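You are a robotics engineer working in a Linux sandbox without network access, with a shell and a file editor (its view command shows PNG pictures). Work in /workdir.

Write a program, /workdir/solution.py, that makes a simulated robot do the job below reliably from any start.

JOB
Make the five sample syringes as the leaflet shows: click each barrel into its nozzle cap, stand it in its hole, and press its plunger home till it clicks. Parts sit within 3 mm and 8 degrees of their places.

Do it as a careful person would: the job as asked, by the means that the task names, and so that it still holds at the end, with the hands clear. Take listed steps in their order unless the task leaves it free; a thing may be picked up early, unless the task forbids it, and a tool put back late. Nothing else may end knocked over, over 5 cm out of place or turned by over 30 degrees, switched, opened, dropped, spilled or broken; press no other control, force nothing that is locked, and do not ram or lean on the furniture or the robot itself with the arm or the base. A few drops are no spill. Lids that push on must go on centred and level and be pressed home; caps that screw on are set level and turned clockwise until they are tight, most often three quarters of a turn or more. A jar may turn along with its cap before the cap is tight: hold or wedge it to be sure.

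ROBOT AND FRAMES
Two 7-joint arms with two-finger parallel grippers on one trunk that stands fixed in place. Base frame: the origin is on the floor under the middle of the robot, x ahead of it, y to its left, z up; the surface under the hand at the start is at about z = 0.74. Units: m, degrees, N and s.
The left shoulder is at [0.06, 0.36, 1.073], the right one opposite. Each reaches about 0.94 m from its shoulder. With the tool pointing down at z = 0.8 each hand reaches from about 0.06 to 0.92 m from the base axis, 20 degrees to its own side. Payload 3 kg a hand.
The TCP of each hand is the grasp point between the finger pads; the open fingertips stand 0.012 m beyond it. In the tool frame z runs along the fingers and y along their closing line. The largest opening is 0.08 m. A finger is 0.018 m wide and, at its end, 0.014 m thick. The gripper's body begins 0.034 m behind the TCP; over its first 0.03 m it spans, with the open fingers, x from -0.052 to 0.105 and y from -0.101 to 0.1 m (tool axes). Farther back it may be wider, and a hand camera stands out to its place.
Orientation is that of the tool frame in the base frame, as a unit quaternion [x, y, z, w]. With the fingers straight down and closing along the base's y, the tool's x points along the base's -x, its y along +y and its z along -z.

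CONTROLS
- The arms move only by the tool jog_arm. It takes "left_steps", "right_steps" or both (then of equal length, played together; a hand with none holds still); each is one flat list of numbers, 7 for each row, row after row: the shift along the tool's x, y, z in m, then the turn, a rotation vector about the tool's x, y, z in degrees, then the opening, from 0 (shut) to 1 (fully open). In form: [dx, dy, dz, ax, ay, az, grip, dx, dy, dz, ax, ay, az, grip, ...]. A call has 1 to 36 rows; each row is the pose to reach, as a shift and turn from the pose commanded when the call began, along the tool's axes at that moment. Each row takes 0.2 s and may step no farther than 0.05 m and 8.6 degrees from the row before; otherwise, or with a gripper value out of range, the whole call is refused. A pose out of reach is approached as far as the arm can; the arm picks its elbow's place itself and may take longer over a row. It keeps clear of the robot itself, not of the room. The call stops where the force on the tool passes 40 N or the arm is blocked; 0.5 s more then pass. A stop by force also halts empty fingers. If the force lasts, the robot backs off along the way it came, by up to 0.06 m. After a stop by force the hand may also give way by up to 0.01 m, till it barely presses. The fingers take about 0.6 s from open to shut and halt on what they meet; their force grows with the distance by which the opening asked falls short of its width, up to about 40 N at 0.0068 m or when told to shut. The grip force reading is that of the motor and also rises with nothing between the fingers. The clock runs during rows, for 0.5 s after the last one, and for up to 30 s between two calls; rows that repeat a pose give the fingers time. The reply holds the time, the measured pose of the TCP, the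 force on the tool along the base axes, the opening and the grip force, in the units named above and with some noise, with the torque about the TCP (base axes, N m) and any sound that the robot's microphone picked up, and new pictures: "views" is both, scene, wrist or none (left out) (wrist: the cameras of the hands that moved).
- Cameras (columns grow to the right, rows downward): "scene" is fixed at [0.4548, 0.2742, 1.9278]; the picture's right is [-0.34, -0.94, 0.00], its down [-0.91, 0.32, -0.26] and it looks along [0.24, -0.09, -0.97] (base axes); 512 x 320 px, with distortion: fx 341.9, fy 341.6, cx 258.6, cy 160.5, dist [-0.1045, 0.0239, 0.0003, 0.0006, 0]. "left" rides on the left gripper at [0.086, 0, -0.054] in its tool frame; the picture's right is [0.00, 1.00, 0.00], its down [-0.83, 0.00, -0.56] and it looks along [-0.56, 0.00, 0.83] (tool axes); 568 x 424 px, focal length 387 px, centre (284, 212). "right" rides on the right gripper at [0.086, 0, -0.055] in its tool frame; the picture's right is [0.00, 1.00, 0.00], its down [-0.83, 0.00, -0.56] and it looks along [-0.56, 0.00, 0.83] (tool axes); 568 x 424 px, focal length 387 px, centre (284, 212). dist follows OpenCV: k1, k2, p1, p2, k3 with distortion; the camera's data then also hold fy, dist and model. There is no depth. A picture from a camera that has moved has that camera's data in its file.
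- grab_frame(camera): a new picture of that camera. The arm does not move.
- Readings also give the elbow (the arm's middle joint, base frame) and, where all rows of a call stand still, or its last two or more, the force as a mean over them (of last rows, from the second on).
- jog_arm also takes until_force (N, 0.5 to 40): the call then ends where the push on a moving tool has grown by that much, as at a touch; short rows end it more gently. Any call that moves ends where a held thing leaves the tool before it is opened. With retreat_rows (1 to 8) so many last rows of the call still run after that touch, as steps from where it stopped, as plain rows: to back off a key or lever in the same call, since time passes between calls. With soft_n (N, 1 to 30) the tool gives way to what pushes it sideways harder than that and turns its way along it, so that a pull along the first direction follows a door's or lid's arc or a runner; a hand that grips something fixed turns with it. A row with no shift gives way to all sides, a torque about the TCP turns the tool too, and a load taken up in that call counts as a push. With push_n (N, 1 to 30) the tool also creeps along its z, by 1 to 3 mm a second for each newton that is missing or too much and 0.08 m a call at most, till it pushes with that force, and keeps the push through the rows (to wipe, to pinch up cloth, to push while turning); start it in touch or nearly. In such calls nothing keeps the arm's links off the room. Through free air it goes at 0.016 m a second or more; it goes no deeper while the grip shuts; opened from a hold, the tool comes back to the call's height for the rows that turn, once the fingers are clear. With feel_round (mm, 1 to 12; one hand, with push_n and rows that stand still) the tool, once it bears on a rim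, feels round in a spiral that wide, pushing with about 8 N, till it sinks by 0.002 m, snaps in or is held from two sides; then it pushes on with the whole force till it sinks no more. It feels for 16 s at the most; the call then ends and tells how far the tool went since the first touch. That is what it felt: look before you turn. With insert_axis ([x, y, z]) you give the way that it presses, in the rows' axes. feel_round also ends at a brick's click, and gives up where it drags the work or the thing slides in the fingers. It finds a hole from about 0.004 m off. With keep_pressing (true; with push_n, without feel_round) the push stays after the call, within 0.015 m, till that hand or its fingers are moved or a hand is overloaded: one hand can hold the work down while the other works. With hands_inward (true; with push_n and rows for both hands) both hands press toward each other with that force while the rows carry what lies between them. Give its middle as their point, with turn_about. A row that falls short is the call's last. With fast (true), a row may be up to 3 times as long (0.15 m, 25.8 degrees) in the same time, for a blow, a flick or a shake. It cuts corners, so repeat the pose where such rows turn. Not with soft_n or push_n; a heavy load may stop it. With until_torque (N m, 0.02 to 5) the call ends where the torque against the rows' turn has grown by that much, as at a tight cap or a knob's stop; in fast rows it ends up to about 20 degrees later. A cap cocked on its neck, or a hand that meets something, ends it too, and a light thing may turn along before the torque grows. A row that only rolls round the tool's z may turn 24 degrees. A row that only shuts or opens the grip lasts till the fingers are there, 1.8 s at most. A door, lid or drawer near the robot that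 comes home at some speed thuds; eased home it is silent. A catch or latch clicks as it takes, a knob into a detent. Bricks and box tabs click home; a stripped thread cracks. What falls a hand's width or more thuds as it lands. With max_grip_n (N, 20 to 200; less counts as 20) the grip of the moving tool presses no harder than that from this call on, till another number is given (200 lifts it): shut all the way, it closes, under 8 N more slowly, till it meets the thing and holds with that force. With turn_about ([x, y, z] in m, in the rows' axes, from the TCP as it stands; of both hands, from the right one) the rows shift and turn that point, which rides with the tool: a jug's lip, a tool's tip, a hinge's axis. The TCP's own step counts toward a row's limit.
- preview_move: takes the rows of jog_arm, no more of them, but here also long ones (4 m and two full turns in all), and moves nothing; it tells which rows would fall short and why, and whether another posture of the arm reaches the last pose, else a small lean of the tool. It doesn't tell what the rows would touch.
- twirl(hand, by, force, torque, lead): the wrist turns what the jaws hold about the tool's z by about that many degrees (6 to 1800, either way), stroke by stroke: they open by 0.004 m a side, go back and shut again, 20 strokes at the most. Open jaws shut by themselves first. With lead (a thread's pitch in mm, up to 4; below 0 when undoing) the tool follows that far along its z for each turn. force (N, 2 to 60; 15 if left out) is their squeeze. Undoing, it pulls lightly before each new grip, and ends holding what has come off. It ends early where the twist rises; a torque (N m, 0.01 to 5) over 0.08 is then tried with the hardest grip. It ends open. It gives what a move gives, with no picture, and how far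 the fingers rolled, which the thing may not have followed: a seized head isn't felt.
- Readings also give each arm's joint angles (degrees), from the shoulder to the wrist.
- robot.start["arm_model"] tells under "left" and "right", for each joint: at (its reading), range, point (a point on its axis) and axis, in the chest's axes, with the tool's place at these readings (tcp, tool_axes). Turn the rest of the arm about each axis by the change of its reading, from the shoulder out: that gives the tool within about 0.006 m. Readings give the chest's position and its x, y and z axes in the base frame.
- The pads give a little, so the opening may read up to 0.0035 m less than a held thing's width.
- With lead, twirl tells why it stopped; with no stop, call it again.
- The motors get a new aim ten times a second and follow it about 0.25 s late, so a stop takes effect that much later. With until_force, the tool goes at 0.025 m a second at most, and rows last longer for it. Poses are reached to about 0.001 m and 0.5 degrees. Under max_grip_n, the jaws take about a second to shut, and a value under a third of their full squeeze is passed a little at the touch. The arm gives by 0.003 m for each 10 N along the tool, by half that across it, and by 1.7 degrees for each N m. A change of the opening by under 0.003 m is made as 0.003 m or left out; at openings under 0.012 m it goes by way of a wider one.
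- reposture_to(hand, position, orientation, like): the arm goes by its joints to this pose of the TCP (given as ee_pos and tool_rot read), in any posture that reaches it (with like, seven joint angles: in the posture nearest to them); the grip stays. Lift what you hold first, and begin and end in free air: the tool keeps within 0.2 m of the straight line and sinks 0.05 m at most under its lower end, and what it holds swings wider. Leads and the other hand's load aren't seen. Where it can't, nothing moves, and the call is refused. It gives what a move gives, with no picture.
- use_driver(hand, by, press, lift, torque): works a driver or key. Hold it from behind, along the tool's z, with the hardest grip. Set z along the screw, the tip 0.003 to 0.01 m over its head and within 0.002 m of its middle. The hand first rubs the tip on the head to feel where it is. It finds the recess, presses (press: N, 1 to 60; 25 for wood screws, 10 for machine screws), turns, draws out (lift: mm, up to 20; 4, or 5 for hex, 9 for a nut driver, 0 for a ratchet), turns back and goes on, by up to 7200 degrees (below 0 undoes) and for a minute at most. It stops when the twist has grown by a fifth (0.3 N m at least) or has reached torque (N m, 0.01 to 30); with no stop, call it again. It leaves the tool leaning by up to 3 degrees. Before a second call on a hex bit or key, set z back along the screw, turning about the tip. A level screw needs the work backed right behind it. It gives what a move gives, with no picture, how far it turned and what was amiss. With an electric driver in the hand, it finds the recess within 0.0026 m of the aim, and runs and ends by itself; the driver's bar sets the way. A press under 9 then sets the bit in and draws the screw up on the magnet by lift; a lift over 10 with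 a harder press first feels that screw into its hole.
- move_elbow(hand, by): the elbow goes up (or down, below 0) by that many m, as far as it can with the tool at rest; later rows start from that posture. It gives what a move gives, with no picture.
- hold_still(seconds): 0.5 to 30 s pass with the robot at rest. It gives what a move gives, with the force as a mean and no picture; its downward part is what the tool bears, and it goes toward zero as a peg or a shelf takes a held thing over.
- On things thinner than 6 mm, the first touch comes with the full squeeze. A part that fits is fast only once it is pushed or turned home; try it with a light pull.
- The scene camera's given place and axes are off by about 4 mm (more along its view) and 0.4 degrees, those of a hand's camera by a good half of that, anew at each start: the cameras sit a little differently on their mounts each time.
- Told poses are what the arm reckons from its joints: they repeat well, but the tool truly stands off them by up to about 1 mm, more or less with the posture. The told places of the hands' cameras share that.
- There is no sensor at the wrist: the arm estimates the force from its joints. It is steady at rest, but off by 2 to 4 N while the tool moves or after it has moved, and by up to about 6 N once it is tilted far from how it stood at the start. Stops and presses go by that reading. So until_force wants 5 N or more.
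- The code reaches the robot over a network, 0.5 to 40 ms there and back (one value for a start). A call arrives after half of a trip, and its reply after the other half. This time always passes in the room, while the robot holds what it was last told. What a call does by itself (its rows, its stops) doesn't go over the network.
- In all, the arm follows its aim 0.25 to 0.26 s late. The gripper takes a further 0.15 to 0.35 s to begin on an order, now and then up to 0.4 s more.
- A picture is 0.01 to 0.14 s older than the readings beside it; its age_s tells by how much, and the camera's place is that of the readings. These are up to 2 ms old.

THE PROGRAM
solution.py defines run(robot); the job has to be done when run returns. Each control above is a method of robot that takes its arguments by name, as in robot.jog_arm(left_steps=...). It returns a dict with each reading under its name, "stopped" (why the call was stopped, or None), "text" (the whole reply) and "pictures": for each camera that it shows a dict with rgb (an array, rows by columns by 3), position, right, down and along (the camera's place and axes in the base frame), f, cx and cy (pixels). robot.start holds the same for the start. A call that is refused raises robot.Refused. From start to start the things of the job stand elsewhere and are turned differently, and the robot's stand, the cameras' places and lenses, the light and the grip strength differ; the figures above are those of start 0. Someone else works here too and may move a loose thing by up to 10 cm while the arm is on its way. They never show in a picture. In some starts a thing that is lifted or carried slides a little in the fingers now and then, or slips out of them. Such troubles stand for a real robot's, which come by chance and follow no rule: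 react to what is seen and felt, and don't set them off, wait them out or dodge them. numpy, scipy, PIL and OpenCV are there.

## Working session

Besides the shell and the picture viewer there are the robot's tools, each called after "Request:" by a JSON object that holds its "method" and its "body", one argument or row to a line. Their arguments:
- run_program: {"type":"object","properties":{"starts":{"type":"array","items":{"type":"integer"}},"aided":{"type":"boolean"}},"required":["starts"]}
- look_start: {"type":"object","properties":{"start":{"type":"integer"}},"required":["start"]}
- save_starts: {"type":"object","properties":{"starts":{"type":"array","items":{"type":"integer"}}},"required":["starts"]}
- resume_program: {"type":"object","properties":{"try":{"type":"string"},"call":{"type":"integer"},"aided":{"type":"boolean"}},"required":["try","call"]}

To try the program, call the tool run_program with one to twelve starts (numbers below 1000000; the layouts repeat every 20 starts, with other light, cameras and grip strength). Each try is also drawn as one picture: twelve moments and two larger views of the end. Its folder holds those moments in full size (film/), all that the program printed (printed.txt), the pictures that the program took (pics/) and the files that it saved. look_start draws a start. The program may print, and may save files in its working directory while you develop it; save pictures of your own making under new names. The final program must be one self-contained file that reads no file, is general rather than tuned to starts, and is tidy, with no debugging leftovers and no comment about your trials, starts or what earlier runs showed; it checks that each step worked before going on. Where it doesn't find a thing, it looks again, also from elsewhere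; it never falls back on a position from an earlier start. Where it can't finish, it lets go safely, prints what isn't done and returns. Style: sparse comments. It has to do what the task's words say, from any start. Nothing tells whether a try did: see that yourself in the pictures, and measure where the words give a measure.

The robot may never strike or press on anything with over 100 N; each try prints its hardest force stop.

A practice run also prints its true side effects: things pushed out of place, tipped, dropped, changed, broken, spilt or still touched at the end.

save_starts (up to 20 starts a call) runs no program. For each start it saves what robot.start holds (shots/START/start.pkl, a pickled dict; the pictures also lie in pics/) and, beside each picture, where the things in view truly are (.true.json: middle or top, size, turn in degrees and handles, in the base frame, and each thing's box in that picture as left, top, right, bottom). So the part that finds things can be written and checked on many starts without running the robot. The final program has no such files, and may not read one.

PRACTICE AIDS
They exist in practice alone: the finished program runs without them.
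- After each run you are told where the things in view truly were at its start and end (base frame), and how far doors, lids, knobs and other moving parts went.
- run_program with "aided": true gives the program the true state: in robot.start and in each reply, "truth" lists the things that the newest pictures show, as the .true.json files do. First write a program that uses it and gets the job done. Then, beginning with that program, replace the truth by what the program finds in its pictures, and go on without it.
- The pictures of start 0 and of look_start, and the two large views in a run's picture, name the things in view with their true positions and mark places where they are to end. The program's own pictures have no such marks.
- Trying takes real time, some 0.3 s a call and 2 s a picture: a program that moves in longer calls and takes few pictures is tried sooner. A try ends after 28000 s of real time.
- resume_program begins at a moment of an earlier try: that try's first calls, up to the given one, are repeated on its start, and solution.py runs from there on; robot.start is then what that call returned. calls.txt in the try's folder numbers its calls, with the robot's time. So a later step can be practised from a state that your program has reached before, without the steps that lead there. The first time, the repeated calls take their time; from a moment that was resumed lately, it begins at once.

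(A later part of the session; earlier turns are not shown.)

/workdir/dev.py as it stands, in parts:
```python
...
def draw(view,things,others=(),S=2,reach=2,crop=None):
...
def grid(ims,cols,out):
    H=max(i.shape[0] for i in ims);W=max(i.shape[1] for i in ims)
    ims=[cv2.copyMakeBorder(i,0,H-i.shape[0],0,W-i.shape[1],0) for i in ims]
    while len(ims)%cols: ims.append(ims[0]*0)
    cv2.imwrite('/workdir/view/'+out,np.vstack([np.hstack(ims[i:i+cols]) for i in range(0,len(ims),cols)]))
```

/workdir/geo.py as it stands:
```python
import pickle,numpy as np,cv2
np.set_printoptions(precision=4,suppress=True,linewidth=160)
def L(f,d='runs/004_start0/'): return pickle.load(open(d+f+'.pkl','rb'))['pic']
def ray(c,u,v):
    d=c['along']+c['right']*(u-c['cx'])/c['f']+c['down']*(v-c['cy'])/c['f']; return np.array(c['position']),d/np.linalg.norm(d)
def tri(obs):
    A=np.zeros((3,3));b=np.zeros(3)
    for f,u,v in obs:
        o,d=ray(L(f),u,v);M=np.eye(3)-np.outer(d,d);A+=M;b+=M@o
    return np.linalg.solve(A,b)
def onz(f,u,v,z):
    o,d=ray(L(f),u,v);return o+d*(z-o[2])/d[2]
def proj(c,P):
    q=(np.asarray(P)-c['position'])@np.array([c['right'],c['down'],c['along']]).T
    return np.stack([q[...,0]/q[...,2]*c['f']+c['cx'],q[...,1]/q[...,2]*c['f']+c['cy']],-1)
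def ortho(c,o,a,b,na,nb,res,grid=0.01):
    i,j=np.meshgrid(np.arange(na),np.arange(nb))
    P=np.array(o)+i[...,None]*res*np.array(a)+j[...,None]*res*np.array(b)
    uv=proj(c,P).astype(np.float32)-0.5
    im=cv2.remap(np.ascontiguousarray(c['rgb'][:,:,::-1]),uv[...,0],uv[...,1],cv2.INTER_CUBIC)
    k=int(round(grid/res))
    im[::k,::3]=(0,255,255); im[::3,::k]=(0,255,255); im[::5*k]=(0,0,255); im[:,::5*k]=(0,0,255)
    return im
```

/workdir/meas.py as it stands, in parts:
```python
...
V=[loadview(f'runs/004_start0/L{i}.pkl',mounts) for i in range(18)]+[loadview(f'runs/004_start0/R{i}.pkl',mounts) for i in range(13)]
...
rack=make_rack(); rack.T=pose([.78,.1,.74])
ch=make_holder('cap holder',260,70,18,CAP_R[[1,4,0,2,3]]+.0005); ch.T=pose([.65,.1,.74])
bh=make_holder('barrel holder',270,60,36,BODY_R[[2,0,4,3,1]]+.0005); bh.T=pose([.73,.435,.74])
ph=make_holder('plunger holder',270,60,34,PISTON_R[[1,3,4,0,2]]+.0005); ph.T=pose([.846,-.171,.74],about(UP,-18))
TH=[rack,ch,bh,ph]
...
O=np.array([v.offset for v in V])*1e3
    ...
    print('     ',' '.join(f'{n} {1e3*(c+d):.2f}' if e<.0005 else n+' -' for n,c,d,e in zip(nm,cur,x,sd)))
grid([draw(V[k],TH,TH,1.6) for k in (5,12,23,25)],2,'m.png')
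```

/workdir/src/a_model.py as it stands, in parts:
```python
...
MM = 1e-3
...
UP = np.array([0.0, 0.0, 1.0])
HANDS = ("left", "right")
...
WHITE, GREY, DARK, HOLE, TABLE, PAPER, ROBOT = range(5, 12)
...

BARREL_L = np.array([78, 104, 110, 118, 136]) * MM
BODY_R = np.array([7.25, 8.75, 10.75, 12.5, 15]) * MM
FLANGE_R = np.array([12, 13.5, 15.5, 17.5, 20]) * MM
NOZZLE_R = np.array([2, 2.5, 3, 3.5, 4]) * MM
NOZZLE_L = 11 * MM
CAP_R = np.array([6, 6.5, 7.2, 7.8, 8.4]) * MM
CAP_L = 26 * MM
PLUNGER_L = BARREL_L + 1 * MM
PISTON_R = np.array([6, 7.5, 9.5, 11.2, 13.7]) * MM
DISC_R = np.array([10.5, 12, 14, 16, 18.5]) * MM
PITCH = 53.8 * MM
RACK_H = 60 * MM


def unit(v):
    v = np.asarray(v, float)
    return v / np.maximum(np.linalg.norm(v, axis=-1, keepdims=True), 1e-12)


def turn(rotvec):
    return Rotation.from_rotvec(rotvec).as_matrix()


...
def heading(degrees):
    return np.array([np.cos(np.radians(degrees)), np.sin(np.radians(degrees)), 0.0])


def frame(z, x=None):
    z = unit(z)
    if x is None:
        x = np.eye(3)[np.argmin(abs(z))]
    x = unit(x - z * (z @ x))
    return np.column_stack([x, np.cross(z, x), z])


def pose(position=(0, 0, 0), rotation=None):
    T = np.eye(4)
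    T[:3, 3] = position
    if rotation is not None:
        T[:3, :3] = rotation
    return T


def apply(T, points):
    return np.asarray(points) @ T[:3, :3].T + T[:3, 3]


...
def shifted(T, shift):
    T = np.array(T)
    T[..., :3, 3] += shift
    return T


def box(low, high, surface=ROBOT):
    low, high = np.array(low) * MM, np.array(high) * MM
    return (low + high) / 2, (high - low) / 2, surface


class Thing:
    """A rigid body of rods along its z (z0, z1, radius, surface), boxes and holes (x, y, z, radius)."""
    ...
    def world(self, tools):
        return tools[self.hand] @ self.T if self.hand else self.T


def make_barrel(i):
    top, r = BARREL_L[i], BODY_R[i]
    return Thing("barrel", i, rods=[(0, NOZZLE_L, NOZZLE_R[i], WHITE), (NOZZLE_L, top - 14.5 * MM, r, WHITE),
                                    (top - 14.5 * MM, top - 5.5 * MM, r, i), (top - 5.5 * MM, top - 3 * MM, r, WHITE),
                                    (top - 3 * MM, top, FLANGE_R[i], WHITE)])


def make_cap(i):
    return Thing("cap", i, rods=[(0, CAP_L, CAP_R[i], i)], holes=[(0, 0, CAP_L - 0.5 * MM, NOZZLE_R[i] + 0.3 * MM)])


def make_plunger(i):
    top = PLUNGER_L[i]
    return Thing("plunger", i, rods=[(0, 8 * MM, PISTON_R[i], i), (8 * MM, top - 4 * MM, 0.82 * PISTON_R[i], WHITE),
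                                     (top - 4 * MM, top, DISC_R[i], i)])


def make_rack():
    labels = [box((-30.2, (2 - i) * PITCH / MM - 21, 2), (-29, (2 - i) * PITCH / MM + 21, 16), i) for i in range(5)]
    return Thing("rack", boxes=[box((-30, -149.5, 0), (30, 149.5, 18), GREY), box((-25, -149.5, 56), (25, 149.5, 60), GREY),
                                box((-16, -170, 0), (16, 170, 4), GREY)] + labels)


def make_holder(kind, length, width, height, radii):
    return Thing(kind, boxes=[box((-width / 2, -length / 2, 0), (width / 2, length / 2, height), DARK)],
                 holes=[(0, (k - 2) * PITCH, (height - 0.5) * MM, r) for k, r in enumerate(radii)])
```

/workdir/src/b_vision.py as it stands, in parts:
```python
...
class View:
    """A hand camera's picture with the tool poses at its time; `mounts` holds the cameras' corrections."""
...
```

View /workdir/view/m.png

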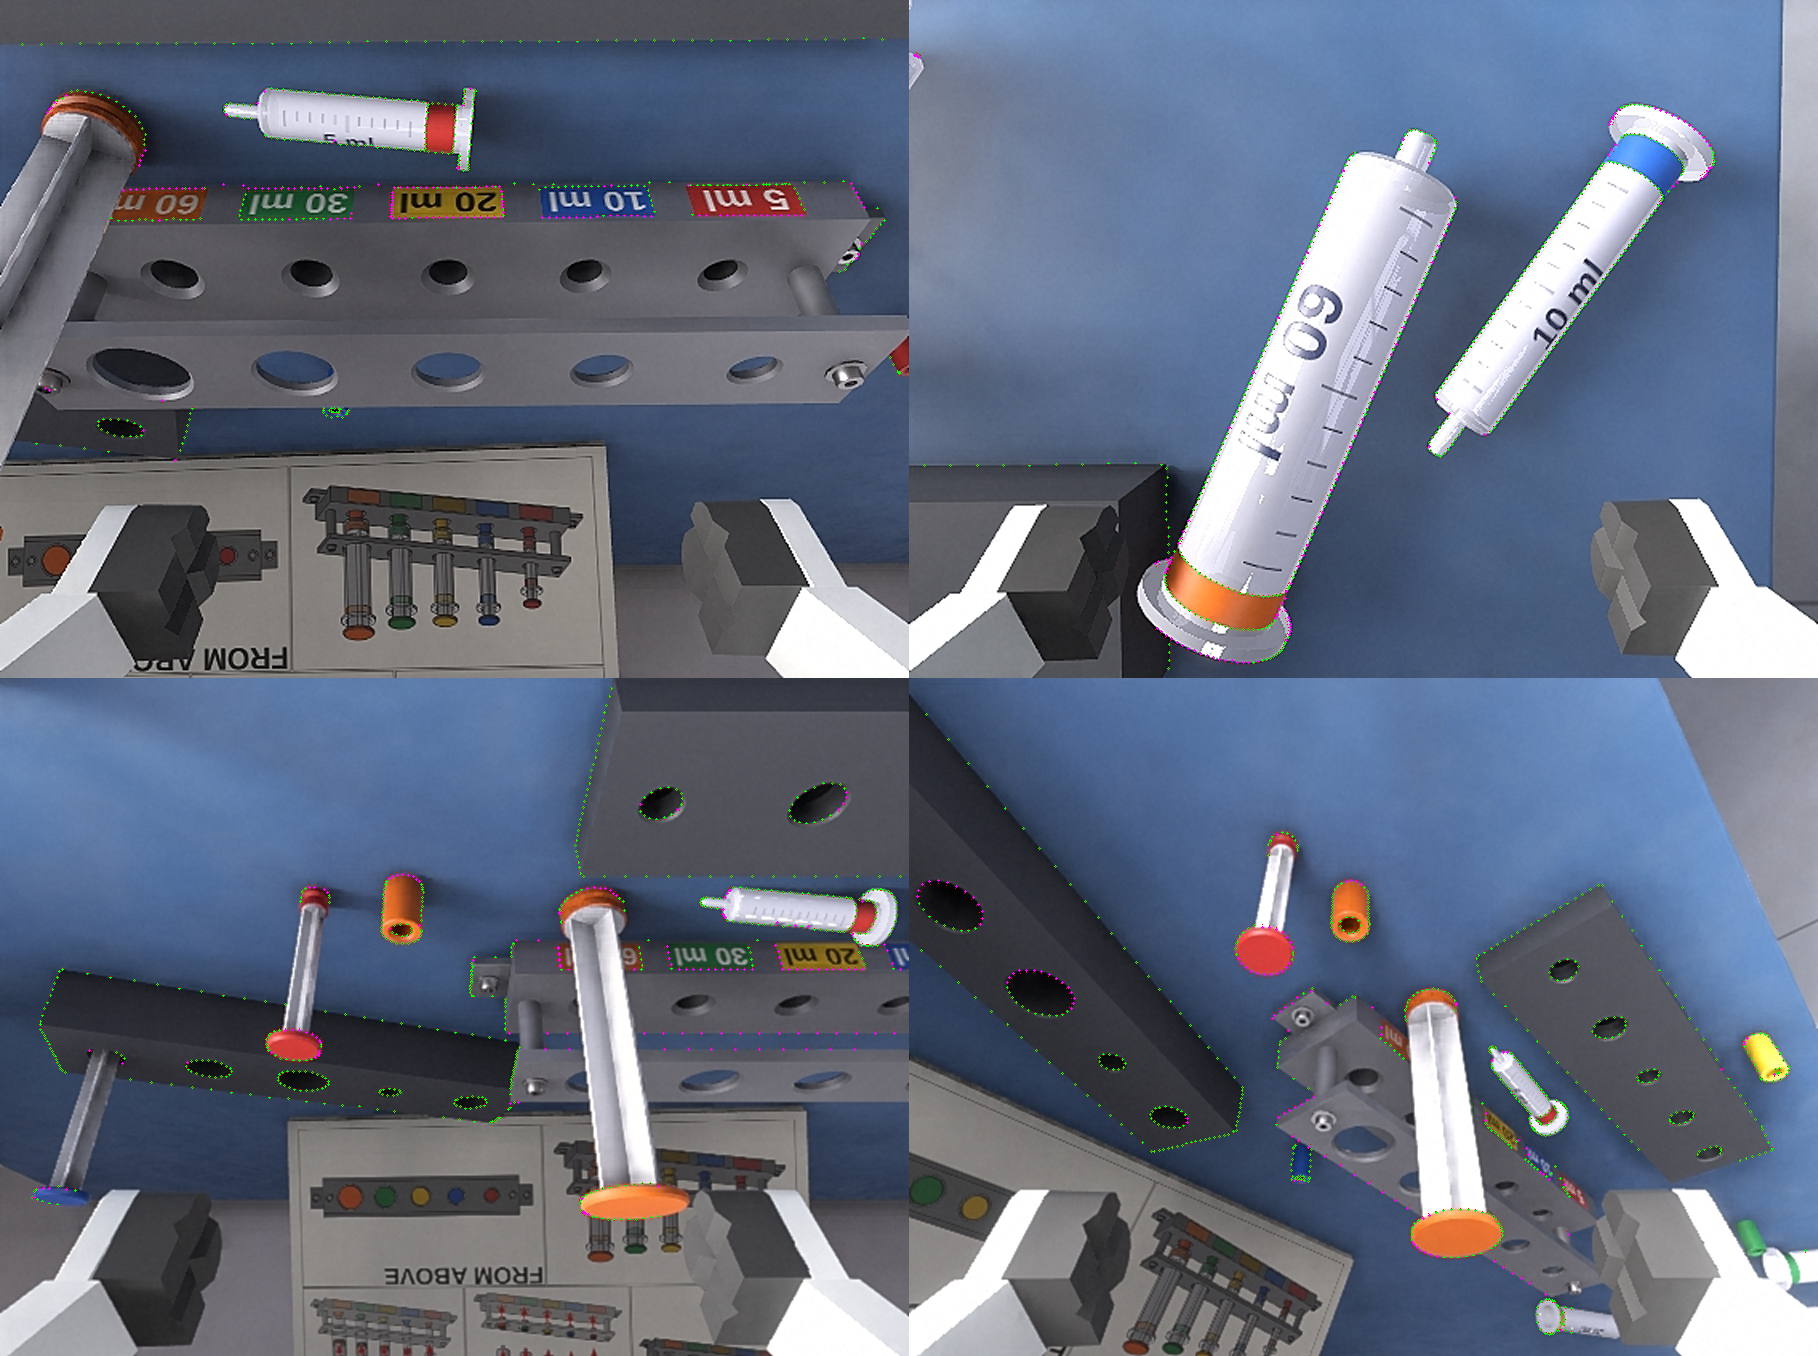

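```bash
cd /workdir; python3 - <<'E'
s=open('src/a_model.py').read()
a=s.index('BARREL_L = ');b=s.index('def unit')
s=s[:a]+'''BARREL_L = np.array([78, 104, 110, 118, 136]) * MM
BODY_R = np.array([7.25, 8.8, 10.9, 12.7, 15.2]) * MM
FLANGE_R = BODY_R + 4.8 * MM
NOZZLE_R = np.array([1.8, 2.35, 2.9, 3.5, 4.1]) * MM
NOZZLE_L = 12 * MM
CAP_R = np.array([5.9, 6.5, 7.1, 7.7, 8.3]) * MM
CAP_L = 26 * MM
PLUNGER_L = BARREL_L + 1 * MM
PISTON_R = BODY_R - 1.1 * MM
DISC_R = BODY_R + 3.1 * MM
PITCH = 54 * MM
RACK_H = 64 * MM


'''+s[b:]
a=s.index('def make_barrel')
s=s[:a]+'''def make_barrel(i):
    top, r = BARREL_L[i], BODY_R[i]
    return Thing("barrel", i, rods=[(0.3 * MM, 12.2 * MM, NOZZLE_R[i], WHITE), (12.2 * MM, top - 14.5 * MM, r, WHITE),
                                    (top - 14.5 * MM, top - 5.4 * MM, r, i), (top - 5.4 * MM, top - 3.3 * MM, r, WHITE),
                                    (top - 3.3 * MM, top - 0.6 * MM, FLANGE_R[i], WHITE)])


def make_cap(i):
    return Thing("cap", i, rods=[(1.2 * MM, CAP_L, CAP_R[i], i)], holes=[(0, 0, CAP_L - 1.1 * MM, CAP_R[i] - 3.8 * MM)])


def make_plunger(i):
    top = PLUNGER_L[i]
    return Thing("plunger", i, rods=[(1.3 * MM, 8 * MM, PISTON_R[i], i), (8 * MM, top - 3.8 * MM, 0.82 * PISTON_R[i], WHITE),
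                                     (top - 3.8 * MM, top - 0.9 * MM, DISC_R[i], i)])


def make_rack():
    labels = [box((-30.1, 88 - 54 * i, 2), (-29, 128 - 54 * i, 17), i) for i in range(5)]
    posts = [box((-4.5, y - 4.5, 20), (4.5, y + 4.5, 67.5), ROBOT) for y in (-140, 140)]
    return Thing("rack", boxes=[box((-30, -150, 0), (30, 150, 20), GREY), box((-24, -150, 59), (24, 150, 64), GREY),
                                box((-15, -170, 0), (15, 170, 4), GREY)] + labels + posts,
                 holes=[(0, (2 - i) * PITCH, 18.5 * MM, CAP_R[i] + 0.6 * MM) for i in range(5)])


def make_holder(kind, length, width, height, radii):
    return Thing(kind, boxes=[box((-width / 2, -length / 2, 0), (width / 2, length / 2, height), DARK)],
                 holes=[(0, (k - 2) * PITCH, (height - 0.8) * MM, r) for k, r in enumerate(radii)])
'''
open('src/a_model.py','w').write(s)
s=open('meas.py').read()
s=s.replace("[2,0,4,3,1]]+.0005","[2,0,4,3,1]]+.0009").replace("[1,3,4,0,2]]+.0005","[1,3,4,0,2]]+.0009").replace("2,3]]+.0005","2,3]]+.0006")
s=s.replace("grid([draw(V[k],TH,TH,1.6) for k in (5,12,23,25)],2,'m.png')","""
print(O.T.round(1))
import geo
def cam(v): T=v.T; return dict(position=T[:3,3],right=T[:3,0],down=T[:3,1],along=T[:3,2],f=v.f,cx=284,cy=212,rgb=v.rgb)
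a=geo.ortho(cam(V[3]),apply(rack.T,[-.03,-.16,.063]),[0,1,0],[1,0,0],1600,300,.0002)
b=np.hstack([draw(V[k],[rack],TH,1.41)[:480,:800] for k in (5,6)])
grid([a,b],1,'m.png')
pickle.dump(mounts,open('mounts0.pkl','wb'))""")
open('meas.py','w').write(s)
E
python3 meas.py
```

```text
5.930662155151367
left [ 1.2094  2.2776 -0.991 ] [0.0774 0.084  0.4976]
right [-0.5042 -0.9341 -0.3308] [-0.1817  0.0671  0.1016]
offs [0.0071 0.0487 0.0158] [0.2753 0.2429 0.2135] [ 0.0069 -0.118  -0.0354] [0.3453 0.1591 0.1716] [0.6521 0.4725 0.6803]
rack [0.7802 0.0993 0.74  ] 0.77 mad 0.31
      | x -29.92 x 29.85 y -149.98 y 150.04 z 0.07 z 19.96 | x -24.06 x 23.98 y -150.00 y 149.97 z 57.98 z 63.98 | x -14.68 x 15.69 y -169.99 y 169.68 z 0.63 z 4.46 | y 88.12 y 128.19 z 1.82 z 17.74 | y 34.14 y 74.09 z 2.03 z 17.79 | y -20.08 y 20.08 z 1.89 z 17.65 | y -74.09 y -34.08 z 1.93 z 17.96 | y -127.86 y -88.10 z 1.84 z 19.44 | y - y - z - z - | y - y - z - z - | hy 107.97 hz 16.86 hr 6.40 | hy 53.98 hz 16.97 hr 6.96 | hy -0.03 hz 16.97 hr 7.59 | hy -53.99 hz 17.00 hr 8.17 | hy -108.04 hz 17.00 hr 8.84
cap holder [0.6502 0.0993 0.74  ] 0.92 mad 0.16
      | x -34.98 x 35.02 y -129.90 y 130.00 z -0.09 z 18.10 | hy -108.21 hz 17.25 hr 7.30 | hy -54.12 hz 17.07 hr 8.98 | hy -0.13 hz 17.13 hr 6.58 | hy 53.86 hz 17.15 hr 7.74 | hy 107.79 hz 17.12 hr 8.36
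barrel holder [0.7302 0.4341 0.74  ] 0.95 mad 0.17
      | x -30.01 x 29.96 y -134.96 y 134.94 z 0.03 z 36.11 | hy -107.95 hz 35.21 hr 11.89 | hy -53.90 hz 35.25 hr 7.98 | hy -0.04 hz 35.13 hr 16.23 | hy 53.78 hz 35.14 hr 13.78 | hy 107.84 hz 35.06 hr 9.85
plunger holder [ 0.8462 -0.1717  0.74  ] 0.97 mad 0.13
      | x -29.97 x 30.14 y -134.95 y 135.01 z 0.03 z 33.95 | hy -108.09 hz 33.82 hr 9.34 | hy -53.96 hz 33.14 hr 12.59 | hy -0.02 hz 33.21 hr 15.08 | hy 53.85 hz 33.16 hr 6.85 | hy 107.91 hz 33.16 hr 10.82
5 ml cap [0.8414 0.317  0.7536] 0.99 mad 0.17
      | z0 1.23 z1 25.73 r 5.89 | hy 0.04 hz 24.74 hr 2.21
10 ml cap [0.8788 0.0399 0.7536] 0.97 mad 0.18
      | z0 1.33 z1 25.96 r 6.38 | hy 0.06 hz 24.87 hr 2.68
20 ml cap [0.5919 0.1311 0.7536] 0.94 mad 0.20
      | z0 1.48 z1 25.73 r 7.09 | hy -0.06 hz 24.74 hr 3.49
30 ml cap [0.6685 0.3702 0.7536] 0.91 mad 0.37
      | z0 1.37 z1 25.91 r 7.62 | hy 0.06 hz 24.99 hr 4.14
60 ml cap [ 0.71   -0.1023  0.7536] 0.96 mad 0.16
      | z0 1.45 z1 25.74 r 8.32 | hy -0.10 hz 24.85 hr 4.62
5 ml plunger [ 0.7153 -0.142   0.7797] 0.95 mad 0.33
      | z0 1.71 z1 - r 6.15 | z0 - z1 - r - | z0 75.52 z1 78.18 r 10.14
10 ml plunger [ 0.8121 -0.2742  0.8007] 0.95 mad 0.33
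      | z0 - z1 - r - | z0 - z1 - r - | z0 101.46 z1 104.12 r 11.84
20 ml plunger [ 0.6063 -0.225   0.7957] 0.94 mad 0.32
      | z0 1.54 z1 - r 10.07 | z0 - z1 - r - | z0 107.23 z1 110.19 r 13.96
30 ml plunger [ 0.7929 -0.3636  0.7997] 0.82 mad 0.28
      | z0 - z1 - r 11.66 | z0 - z1 - r - | z0 115.68 z1 117.80 r 15.91
60 ml plunger [ 0.7241 -0.0167  0.8087] 0.88 mad 0.32
      | z0 1.65 z1 - r 14.33 | z0 - z1 - r - | z0 133.47 z1 136.09 r 18.28
5 ml barrel [0.7158 0.0687 0.7492] 0.97 mad 0.17
      | z0 0.02 z1 - r 1.73 | z0 12.37 z1 63.52 r 7.22 | z0 63.53 z1 72.54 r 7.28 | z0 72.55 z1 74.20 r 7.28 | z0 74.56 z1 77.48 r 12.22
10 ml barrel [0.6535 0.6764 0.7513] 0.93 mad 0.17
      | z0 0.43 z1 - r 2.37 | z0 12.55 z1 89.42 r 8.84 | z0 89.37 z1 98.58 r 9.03 | z0 98.57 z1 - r 9.04 | z0 100.31 z1 103.32 r 13.74
20 ml barrel [0.8647 0.4674 0.7534] 0.97 mad 0.17
      | z0 0.14 z1 - r 2.90 | z0 12.43 z1 95.46 r 10.96 | z0 95.44 z1 104.62 r 11.09 | z0 104.62 z1 - r 11.10 | z0 106.60 z1 109.34 r 15.95
30 ml barrel [0.6201 0.4722 0.7555] 0.92 mad 0.20
      | z0 0.20 z1 - r 3.59 | z0 12.30 z1 103.43 r 12.75 | z0 103.40 z1 112.60 r 12.88 | z0 112.57 z1 - r 12.94 | z0 114.49 z1 117.37 r 17.70
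60 ml barrel [0.6729 0.6148 0.7574] 0.95 mad 0.11
      | z0 0.28 z1 - r 4.16 | z0 12.31 z1 121.46 r 15.21 | z0 121.33 z1 130.50 r 15.42 | z0 130.45 z1 - r 15.50 | z0 132.42 z1 135.32 r 20.16
[[ 0.  -0.1 -0.3 -0.6 -0.1  0.1 -0.  -0.4 -0.1 -0.   0.3  0.2  0.1  0.2  0.2  0.6 -0.1  0.1  0.3  0.1 -0.4 -0.   0.   0.1  0.3 -0.7  0.3 -0.1  0.6  0.1 -0.6  0.1  0.2
  -0.3 -0.3  0.1 -0.1]
 [ 0.3  0.1  0.1  0.5  0.   0.2  0.4 -0.   0.1  0.3  0.  -0.4 -0.4 -0.1 -0.1 -0.  -0.1 -0.1 -0.  -0.   0.2 -0.4 -0.1 -0.3 -0.  -0.1 -0.3 -0.2 -0.1 -0.  -0.2  0.1  0.3
   0.2  0.2 -0.  -0.1]
 [ 0.1  0.1  0.2  0.3  0.4 -0.2  0.   0.   0.1  0.1  0.4 -0.1 -0.3 -0.3 -0.1 -0.1 -0.2 -0.2 -0.  -0.1  0.3  0.1  0.2 -0.1 -0.1 -0.  -0.1 -0.2  0.2 -0.3 -0.2  0.  -0.1
   0.1  0.1  0.4 -0.7]]
```

View /workdir/view/m.png

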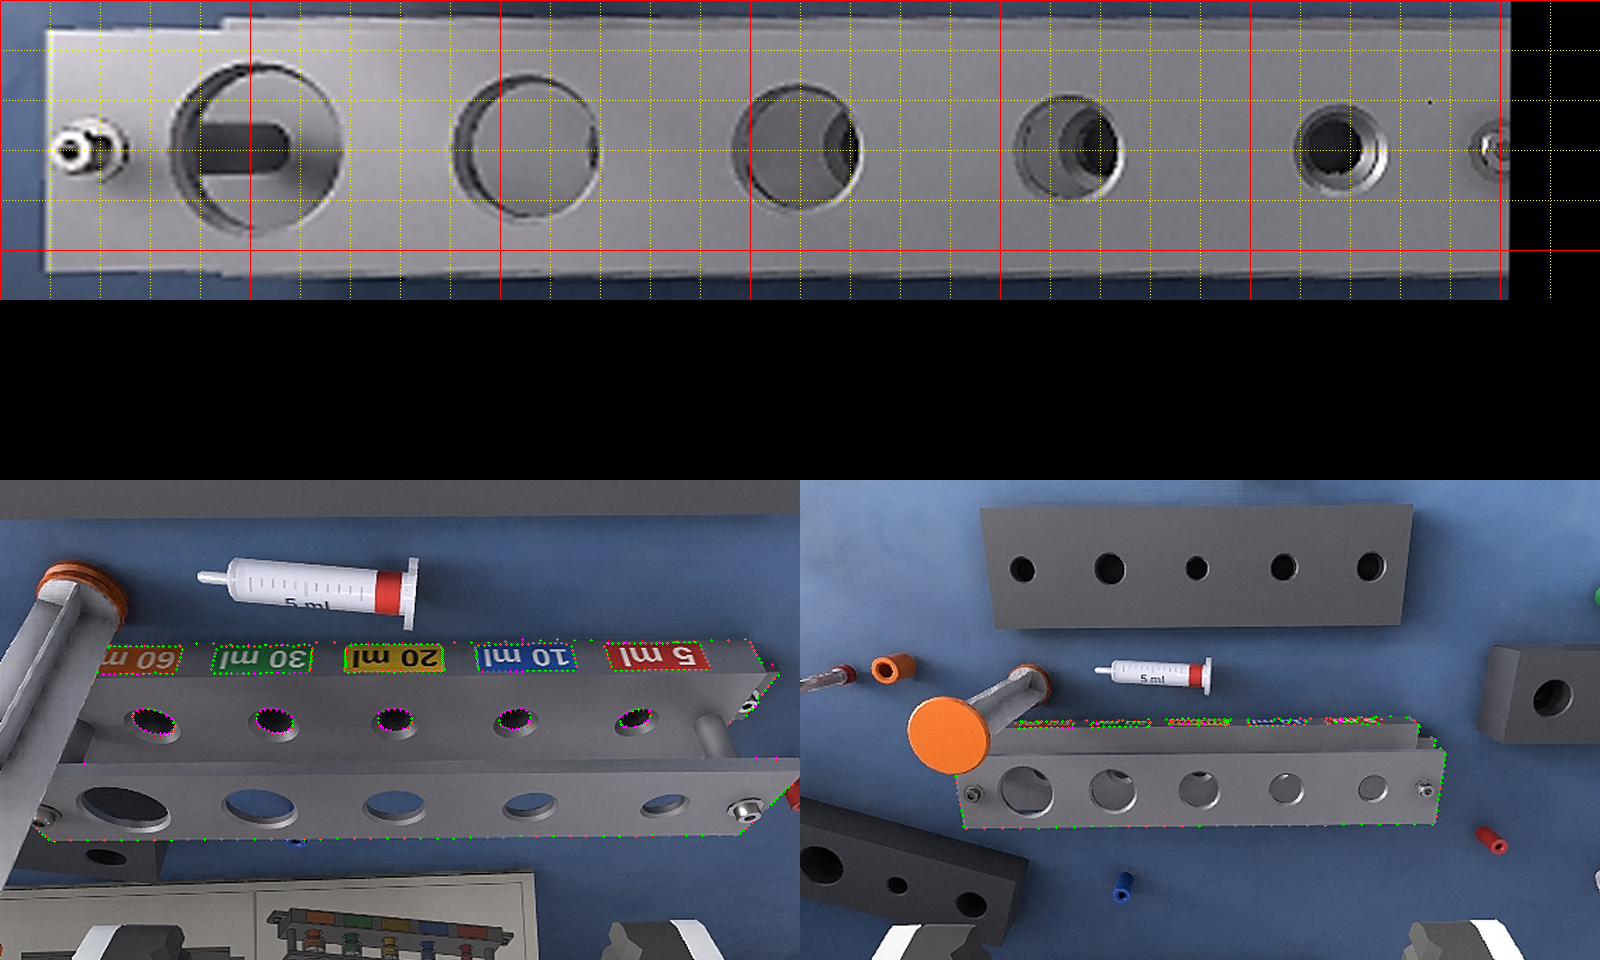

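```bash
cd /workdir; python3 - <<'E'
s=open('src/a_model.py').read()
s=s.replace("[7.25, 8.8, 10.9, 12.7, 15.2]","[7.2, 8.9, 11.0, 12.8, 15.3]").replace("BODY_R + 4.8 * MM","BODY_R + 4.9 * MM").replace("[1.8, 2.35, 2.9, 3.5, 4.1]","[1.75, 2.35, 2.95, 3.55, 4.15]")
s=s.replace("[5.9, 6.5, 7.1, 7.7, 8.3]","[5.85, 6.45, 7.05, 7.65, 8.3]").replace("BODY_R - 1.1 * MM","BODY_R - 1.05 * MM").replace("BODY_R + 3.1 * MM","BODY_R + 3 * MM")
s=s.replace("12.2 * MM","12.35 * MM").replace("top - 3.3 * MM","top - 3.5 * MM").replace("(1.2 * MM, CAP_L, CAP_R","(1.4 * MM, CAP_L - 0.2 * MM, CAP_R").replace("CAP_L - 1.1 * MM, CAP_R[i] - 3.8 * MM","CAP_L - 1.15 * MM, CAP_R[i] - 3.65 * MM")
s=s.replace("(1.3 * MM, 8 * MM","(1.6 * MM, 8 * MM").replace("top - 3.8 * MM","top - 3.5 * MM")
s=s.replace("128 - 54 * i, 17)","128 - 54 * i, 18)").replace("-150, 59)","-150, 58)").replace("18.5 * MM, CAP_R[i] + 0.6 * MM","17 * MM, CAP_R[i] + 0.53 * MM")
open('src/a_model.py','w').write(s)
E
cat > src/c_arm.py <<'E'


DOWN = frame(-UP, np.array([-1.0, 0, 0]))
CAMERA = pose([0.0855, 0, -0.0545], frame([-0.562, 0, 0.827], np.array([0, 1.0, 0])))


class Chain:
    """An arm's kinematics for many postures at once; angles in degrees."""

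    def __init__(self, model, chest):
        self.home, self.range = np.array(model["at"]), np.array(model["range"])
        self.points, self.axes = apply(chest, model["point"]), unit(model["axis"]) @ chest[:3, :3].T
        self.tool = chest @ pose(model["tcp"], Rotation.from_matrix(np.transpose(model["tool_axes"])).as_matrix())
        self.skew = np.array([np.cross(np.eye(3), a) for a in self.axes])

    def forward(self, q):
        angles = np.radians(np.atleast_2d(q) - self.home)[:, :, None, None]
        n = len(angles)
        R, p = np.broadcast_to(np.eye(3), (n, 3, 3)), np.zeros((n, 3))
        points, axes = np.empty((n, 7, 3)), np.empty((n, 7, 3))
        for j, K in enumerate(self.skew):
            points[:, j], axes[:, j] = R @ self.points[j] + p, R @ self.axes[j]
            R = R @ (np.eye(3) + np.sin(angles[:, j]) * K + (1 - np.cos(angles[:, j])) * (K @ K))
            p = points[:, j] - R @ self.points[j]
        T = np.tile(np.eye(4), (n, 1, 1))
        T[:, :3, :3], T[:, :3, 3] = R, p
        return T @ self.tool, points, axes

    def solve(self, targets, seeds, margin=4, rounds=30):
        """Returns postures near the seeds, and which of them reach their targets."""
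        targets = np.reshape(targets, (-1, 4, 4))
        low, high = self.range[:, 0] + margin, self.range[:, 1] - margin
        q = np.clip(np.broadcast_to(seeds, (len(targets), 7)), low, high)
        for k in range(rounds):
            T, points, axes = self.forward(q)
            twist = Rotation.from_matrix(targets[:, :3, :3] @ T[:, :3, :3].transpose(0, 2, 1)).as_rotvec()
            error = np.hstack([targets[:, :3, 3] - T[:, :3, 3], 0.25 * twist])
            J = np.concatenate([np.cross(axes, T[:, None, :3, 3] - points), 0.25 * axes], 2)
            relax = np.maximum(low + 20 - q, 0) - np.maximum(q - high + 20, 0)
            relax[:, 2] -= 0.3 * q[:, 2]
            relax = np.radians(relax) * 0.6 * (k < rounds - 6)
            A = J.transpose(0, 2, 1) @ J + 1e-4 * np.eye(6)
            rest = error - np.einsum("njk,nj->nk", J, relax)
            step = np.degrees(relax + (J @ np.linalg.solve(A, rest[..., None]))[..., 0])
            q = np.clip(q + step / np.maximum(abs(step).max(1, keepdims=True) / 25, 1), low, high)
        return q, np.linalg.norm(error, axis=1) < 0.5 * MM

    def postures(self, targets):
        """Solves each target from several seeds; returns arrays by target and seed."""
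        targets = np.reshape(targets, (-1, 4, 4))
        seeds = np.tile([0, 25, 0, 100, 0, 55, self.range[6].mean()], (3, 1))
        seeds[:, 6] += [-110, 0, 110]
        q, good = self.solve(np.repeat(targets, 3, 0), np.tile(seeds, (len(targets), 1)))
        return q.reshape(-1, 3, 7), good.reshape(-1, 3)


def aimed(target, distance, azimuth, elevation):
    """The tool pose whose camera looks at the target along that azimuth, that far below the level."""
    along = heading(azimuth) * np.cos(np.radians(elevation)) - UP * np.sin(np.radians(elevation))
    return pose(target - distance * along, frame(along, heading(azimuth + 90))) @ np.linalg.inv(CAMERA)
E
cat > xb.py <<'E'
import pickle,time
np.set_printoptions(precision=4,suppress=True,linewidth=170)
class X:
    def __init__(s,robot):
        s.r=robot;s.last=robot.start;s.grip={h:min(1,s.last[h+'_width']/.08) for h in HANDS}
        s.mounts={'left':pose(np.array([1.2094,2.2776,-0.991])*MM,turn(np.radians([0.0774,0.084,0.4976]))),'right':pose(np.array([-0.5042,-0.9341,-0.3308])*MM,turn(np.radians([-0.1817,0.0671,0.1016])))}
        if 'arm_model' in robot.start: s.chain={h:Chain(robot.start['arm_model'][h],pose(robot.start['chest position'])) for h in HANDS}
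        s.n=0
    def T(s,h): return pose(s.last[h+'_ee_pos'],Rotation.from_quat(s.last[h+'_tool_rot']).as_matrix())
    def log(s,h,tag):
        l=s.last
        ex={k:v for k,v in l.items() if not k.startswith(('left','right','chest')) and k not in('pictures','truth','text','clock') and v is not None}
        print(tag,h[0],l['clock'],l[h+'_ee_pos'],'F',l[h+'_ft_force'],'w',l[h+'_width'],l[h+'_grip_force'],np.round(l[h+'_joint angles']).astype(int),ex)
    def go(s,h,T):
        q,g=s.chain[h].postures(T);q=q[0][g[0]]
        q=q[np.argmin(abs(q-s.last[h+'_joint angles']).sum(1))]
        try: s.last=s.r.reposture_to(hand=h,position=T[:3,3].tolist(),orientation=Rotation.from_matrix(T[:3,:3]).as_quat().tolist(),like=q.tolist())
        except s.r.Refused as e: print('REFUSED',e); return s.jog(h,T)
        s.log(h,'go %s %s'%(q.round().astype(int),((s.T(h)-T)[:3,3]*1e3).round(1)))
    def jog(s,h,T=None,d=None,w=None,step=.03,hold=0,tag='jog',**kw):
        T0=s.T(h); T=T0 if T is None else T
        if d is not None: T=shifted(T,d)
        if w is not None: s.grip[h]=w/.08
        D=np.linalg.inv(T0)@T; d=D[:3,3]; a=Rotation.from_matrix(D[:3,:3]).as_rotvec(degrees=True)
        n=int(max(1,np.ceil(np.linalg.norm(d)/step),np.ceil(np.linalg.norm(a)/8)))
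        rows=[[*(d*i/n),*(a*i/n),s.grip[h]] for i in range(1,n+1)]; rows+=[rows[-1]]*hold
        s.last=s.r.jog_arm(**{h+'_steps':[float(x) for r in rows for x in r]},**kw); s.log(h,tag)
    def pic(s,h,name):
        s.last=s.r.hold_still(seconds=0.5)
        r=s.r.grab_frame(camera=h); c=r['pictures'][h]
        pickle.dump({'pic':c,'last':{k:v for k,v in s.last.items() if k!='pictures'},'truth':r.get('truth')},open(name+'.pkl','wb'))
        s.truth=r.get('truth')
        return View(h,c,{k:s.T(k) for k in HANDS},{k:s.last[k+'_width'] for k in HANDS},s.mounts)
    def tell(s,*sz):
        for t in s.truth:
            if t['size'][0] in sz: print('   TRUE',t['name'],t['centre'],t['tilt'],t['foot_top_z'],t['size'])
FREE=[.003]*3+[.05]*3
def show(t,met,tools=None):
    print('  FIT',t,t.T[:3,3],t.T[:3,2],(met[t][0]/np.maximum(met[t][1],1)).round(2),met[t][1])
E
cat > e3.py <<'E'
def run(robot):
    x=X(robot); i=3
    rack=make_rack(); rack.T=pose([.7802,.0993,.74])
    cap=make_cap(i); cap.T=pose([.6685,.3702,.74])
    b=make_barrel(i); d=unit(heading(-34)+UP*.047); b.T=pose(np.array([.6201,.4722,.7555])-d*BARREL_L[i]/2,frame(d))
    x.go('left',aimed(np.array([.62,.472,.755]),.22,0,70)); v=x.pic('left','p0')
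    met=fit({b:[.002,.002,.0005,.02,.02,.02]},[v]); show(b,met)
    n=-b.T[:3,2]; up=unit(UP-n*n[2]); c=np.cos(np.pi/4)
    R=frame(c*n-c*up,c*n+c*up); G=pose(apply(b.T,[0,0,BARREL_L[i]-.026])-R[:,2]*.0035,R)
    x.go('left',shifted(G,UP*.1)); x.jog('left',G,w=.038,hold=2); x.pic('left','p1')
    x.jog('left',w=0,hold=1); b.T=np.linalg.inv(x.T('left'))@b.T; b.hand='left'; print(b.T[:3,3],b.T[:3,2])
    x.jog('left',d=UP*.17); v=x.pic('left','p2'); met=fit({b:FREE},[v],reaches=(12,6,3,2)); show(b,met)
    def goal(part,h,tip,az):
        ax=part.T[:3,2]; A=frame(ax,np.array([0,1.,0])); R=frame(UP,heading(az+90))@A.T
        return pose(tip-R@part.T[:3,3],R)
    top=apply(cap.T,UP*CAP_L)
    x.go('left',goal(b,'left',top+UP*.08,0)); x.jog('left',goal(b,'left',top+UP*.008,0),hold=2)
    v0=x.pic('left','p3')
    x.go('right',aimed(top+UP*.03,.36,90,45)); v1=x.pic('right','p4')
    x.go('right',aimed(top+UP*.03,.32,60,30)); v2=x.pic('right','p5')
    for vs in([v0],[v1],[v2],[v1,v2],[v0,v1,v2]):
        met=fit({b:FREE,cap:[.002,.002,0,0,0,0]},vs,[b,cap],drift=.0003); show(b,met); show(cap,met)
    top=apply(cap.T,UP*CAP_L)
    x.jog('left',goal(b,'left',top+UP*.003,0),hold=2); x.pic('right','p6')
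    x.jog('left',d=-UP*.02,step=.001,until_force=6,tag='touch'); x.pic('right','p7');x.tell(.016,.035)
    for k in range(12):
        x.jog('left',d=-UP*.001,hold=2,tag='push')
        if x.last['left_ft_force'][2]>28: break
    print(x.last['text'])
    v=x.pic('right','p8');x.tell(.016,.035)
    x.jog('left',d=UP*.03,step=.005); v1=x.pic('right','p9');x.tell(.016,.035); v0=x.pic('left','p10')
    met=fit({b:FREE},[v0,v1],reaches=(12,6,3,2)); show(b,met)
    x.jog('left',d=UP*.08)
    hole=apply(rack.T,[0,(2-i)*PITCH,RACK_H])
    x.go('right',pose([.5,-.3,1.05],DOWN))
    x.go('left',goal(b,'left',hole+UP*.06,-50)); x.jog('left',goal(b,'left',hole+UP*.022,-50),hold=2)
    x.go('right',aimed(hole+UP*.03,.36,50,40)); v1=x.pic('right','p11'); v0=x.pic('left','p12')
    met=fit({b:FREE,rack:[0]*6},[v0,v1],[b,rack],drift=.0003); show(b,met)
    x.jog('left',goal(b,'left',hole+UP*.02,-50),hold=2)
    x.jog('left',d=-UP*.07,step=.002,until_force=6,tag='touch'); x.pic('right','p13');x.tell(.016,.035)
    print('tip',b.world({'left':x.T('left')})[:3,3])
    x.jog('left',w=.042,hold=1); x.jog('left',d=-x.T('left')[:3,2]*.1); x.pic('right','p14');x.tell(.016,.035)
    x.go('left',pose([.55,.35,1.05],DOWN))
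    p=make_plunger(i); p.T=pose([.7929,-.3636,.74])
    G=pose(apply(p.T,UP*(PLUNGER_L[i]-.013)),DOWN)
    x.go('right',shifted(G,UP*.1)); x.jog('right',G,w=.042,hold=2); x.pic('right','p15')
    x.jog('right',w=0,hold=1); p.T=np.linalg.inv(x.T('right'))@p.T; p.hand='right'; print(p.T[:3,3],p.T[:3,2])
    x.jog('right',d=UP*.19); v=x.pic('right','p16');x.tell(.032); met=fit({p:FREE},[v],reaches=(12,6,3,2)); show(p,met)
    x.go('right',goal(p,'right',hole+UP*.1,20))
    x.go('left',aimed(hole+UP*.08,.32,-60,25)); v1=x.pic('left','p17'); v0=x.pic('right','p18')
E
cat src/*.py xb.py e3.py > solution.py
```

```text
(no output)
```

Request:
{"method": "run_program", "body": {
  "starts": [0],
  "aided": true
}}

```text
start 0: the program crashed; ended at 17 s after 15 calls; force stops 1, the hardest at 40 N; side effects: none; picture: runs/005_start0/film.png
truly, at the start (base frame, m): nozzle cap middle [0.841, 0.318, 0.753], turned -96.0 degrees; nozzle cap middle [0.879, 0.041, 0.753], turned 27.0 degrees; nozzle cap middle [0.592, 0.132, 0.753], turned 88.0 degrees; nozzle cap middle [0.668, 0.371, 0.753], turned 27.0 degrees; nozzle cap middle [0.71, -0.102, 0.753], turned -105.0 degrees; five millilitre barrel middle [0.716, 0.069, 0.749], turned -3.0 degrees; plunger middle [0.715, -0.141, 0.779], turned -133.0 degrees; ten millilitre barrel middle [0.653, 0.678, 0.751], turned 54.0 degrees; plunger middle [0.812, -0.274, 0.8], turned -108.0 degrees; twenty millilitre barrel middle [0.865, 0.469, 0.753], turned -158.0 degrees; plunger middle [0.606, -0.224, 0.795], turned 99.0 degrees; thirty millilitre barrel middle [0.62, 0.473, 0.755], turned -124.0 degrees; plunger middle [0.793, -0.363, 0.799], turned -126.0 degrees; sixty millilitre barrel middle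 [0.672, 0.616, 0.757], turned -114.0 degrees; plunger middle [0.724, -0.016, 0.808], turned 155.0 degrees; barrel holder middle [0.73, 0.435, 0.758], turned -90.0 degrees
truly, at the end (base frame, m): nozzle cap middle [0.841, 0.318, 0.753], turned -96.0 degrees; nozzle cap middle [0.879, 0.041, 0.753], turned 27.0 degrees; nozzle cap middle [0.668, 0.371, 0.753], turned 27.0 degrees; nozzle cap middle [0.71, -0.102, 0.753], turned -105.0 degrees; five millilitre barrel middle [0.716, 0.069, 0.749], turned -3.0 degrees; plunger middle [0.715, -0.141, 0.779], turned -133.0 degrees; ten millilitre barrel middle [0.653, 0.678, 0.751], turned 54.0 degrees; plunger middle [0.812, -0.274, 0.8], turned -108.0 degrees; twenty millilitre barrel middle [0.865, 0.469, 0.753], turned -158.0 degrees; plunger middle [0.606, -0.224, 0.795], turned 99.0 degrees; thirty millilitre barrel middle [0.622, 0.475, 0.755], turned -124.0 degrees; plunger middle [0.793, -0.363, 0.799], turned -126.0 degrees; sixty millilitre barrel middle [0.672, 0.616, 0.757], turned -114.0 degrees; plunger middle [0.724, -0.016, 0.808], turned 155.0 degrees; barrel holder middle [0.73, 0.435, 0.758], turned -90.0 degrees; cap holder middle [0.65, 0.1, 0.749], turned -90.0 degrees
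 [ -6  24  -5 112  -1  58 -10] {}
  FIT 30 ml barrel [0.5705 0.5051 0.7529] [ 0.8304 -0.555   0.0502] [0.95] [275.]
go [  2  45  -5  84 -20  88 -28] [-0.2 -0.2  0.1] l 4.1 [0.6486, 0.4525, 0.8602] F [-2.5, 1.6, -1.0] w 0.0801 0.1 [  2  45  -4  84 -20  88 -28] {}
jog l 5.6 [0.6492, 0.4534, 0.7775] F [-2.1, 0.2, 0.8] w 0.0375 0.2 [  2  54  -4  81 -20  82 -26] {'stopped': 'stopped in row 5 (left hand): the force on the tool passed its limit at 40 N (the readings are from after the stop); the commanded pose is now the measured one', 'stops so far': '1, the hardest at 40 N', 'stopped in row 5 (left hand)': 'the force on the tool passed its limit at 40 N (the readings are from after the stop); the commanded pose is now the measured one'}
jog l 7.9 [0.6514, 0.4521, 0.7843] F [-3.3, 1.1, 13.1] w 0.0 31.1 [  2  54  -4  80 -20  83 -26] {'stops so far': '1, the hardest at 40 N'}
[ 0.0503 -0.0006  0.0884] [-0.7039 -0.0034 -0.7103]
jog l 9.6 [0.649, 0.4534, 0.9469] F [-2.0, -0.2, -4.0] w 0.0 31.0 [  3  38  -5  82 -20  96 -31] {'stops so far': '1, the hardest at 40 N'}
  FIT 30 ml barrel [0.0503 0.0003 0.0883] [-0.7042 -0.0083 -0.71  ] [0.01] [145.]
go [  4  15  -7 144 -10 -24   9] [ 0.5 -0.8  0.1] l 14.2 [0.6425, 0.3699, 0.9442] F [-1.0, -0.5, -0.8] w 0.0 31.0 [  4  15  -7 144 -10 -24   8] {'stops so far': '1, the hardest at 40 N'}
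jog l 15.7 [0.6424, 0.3718, 0.8728] F [-0.5, 0.2, 0.8] w 0.0 31.0 [ -7  27   6 142   1 -33  -3] {'stops so far': '1, the hardest at 40 N'}
Traceback (most recent call last):
  File "solution.py", line 487, in run
    x.go('right',aimed(top+UP*.03,.36,90,45)); v1=x.pic('right','p4')
    ~~~~^^^^^^^^^^^^^^^^^^^^^^^^^^^^^^^^^^^^^
  File "solution.py", line 445, in go
    q=q[np.argmin(abs(q-s.last[h+'_joint angles']).sum(1))]
        ~~~~~~~~~^^^^^^^^^^^^^^^^^^^^^^^^^^^^^^^^^^^^^^^^^
ValueError: attempt to get argmin of an empty sequence
```

```bash
cd /workdir/runs/005_start0; cat printed.txt | cut -c1-330
```

```text
go [ -6  24  -5 112  -1  58 -10] [-0.2  0.5 -0.3] l 1.6 [0.6141, 0.4725, 0.8876] F [1.0, -0.1, -2.5] w 0.0801 0.0 [ -6  24  -5 112  -1  58 -10] {}
  FIT 30 ml barrel [0.5705 0.5051 0.7529] [ 0.8304 -0.555   0.0502] [0.95] [275.]
go [  2  45  -5  84 -20  88 -28] [-0.2 -0.2  0.1] l 4.1 [0.6486, 0.4525, 0.8602] F [-2.5, 1.6, -1.0] w 0.0801 0.1 [  2  45  -4  84 -20  88 -28] {}
jog l 5.6 [0.6492, 0.4534, 0.7775] F [-2.1, 0.2, 0.8] w 0.0375 0.2 [  2  54  -4  81 -20  82 -26] {'stopped': 'stopped in row 5 (left hand): the force on the tool passed its limit at 40 N (the readings are from after the stop); the commanded pose is now the measured one', 'stops so far': '1, the hardest at 40 N', 'stopped in row 
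jog l 7.9 [0.6514, 0.4521, 0.7843] F [-3.3, 1.1, 13.1] w 0.0 31.1 [  2  54  -4  80 -20  83 -26] {'stops so far': '1, the hardest at 40 N'}
[ 0.0503 -0.0006  0.0884] [-0.7039 -0.0034 -0.7103]
jog l 9.6 [0.649, 0.4534, 0.9469] F [-2.0, -0.2, -4.0] w 0.0 31.0 [  3  38  -5  82 -20  96 -31] {'stops so far': '1, the hardest at 40 N'}
  FIT 30 ml barrel [0.0503 0.0003 0.0883] [-0.7042 -0.0083 -0.71  ] [0.01] [145.]
go [  4  15  -7 144 -10 -24   9] [ 0.5 -0.8  0.1] l 14.2 [0.6425, 0.3699, 0.9442] F [-1.0, -0.5, -0.8] w 0.0 31.0 [  4  15  -7 144 -10 -24   8] {'stops so far': '1, the hardest at 40 N'}
jog l 15.7 [0.6424, 0.3718, 0.8728] F [-0.5, 0.2, 0.8] w 0.0 31.0 [ -7  27   6 142   1 -33  -3] {'stops so far': '1, the hardest at 40 N'}
Traceback (most recent call last):
  File "solution.py", line 487, in run
    x.go('right',aimed(top+UP*.03,.36,90,45)); v1=x.pic('right','p4')
    ~~~~^^^^^^^^^^^^^^^^^^^^^^^^^^^^^^^^^^^^^
  File "solution.py", line 445, in go
    q=q[np.argmin(abs(q-s.last[h+'_joint angles']).sum(1))]
        ~~~~~~~~~^^^^^^^^^^^^^^^^^^^^^^^^^^^^^^^^^^^^^^^^^
ValueError: attempt to get argmin of an empty sequence
```

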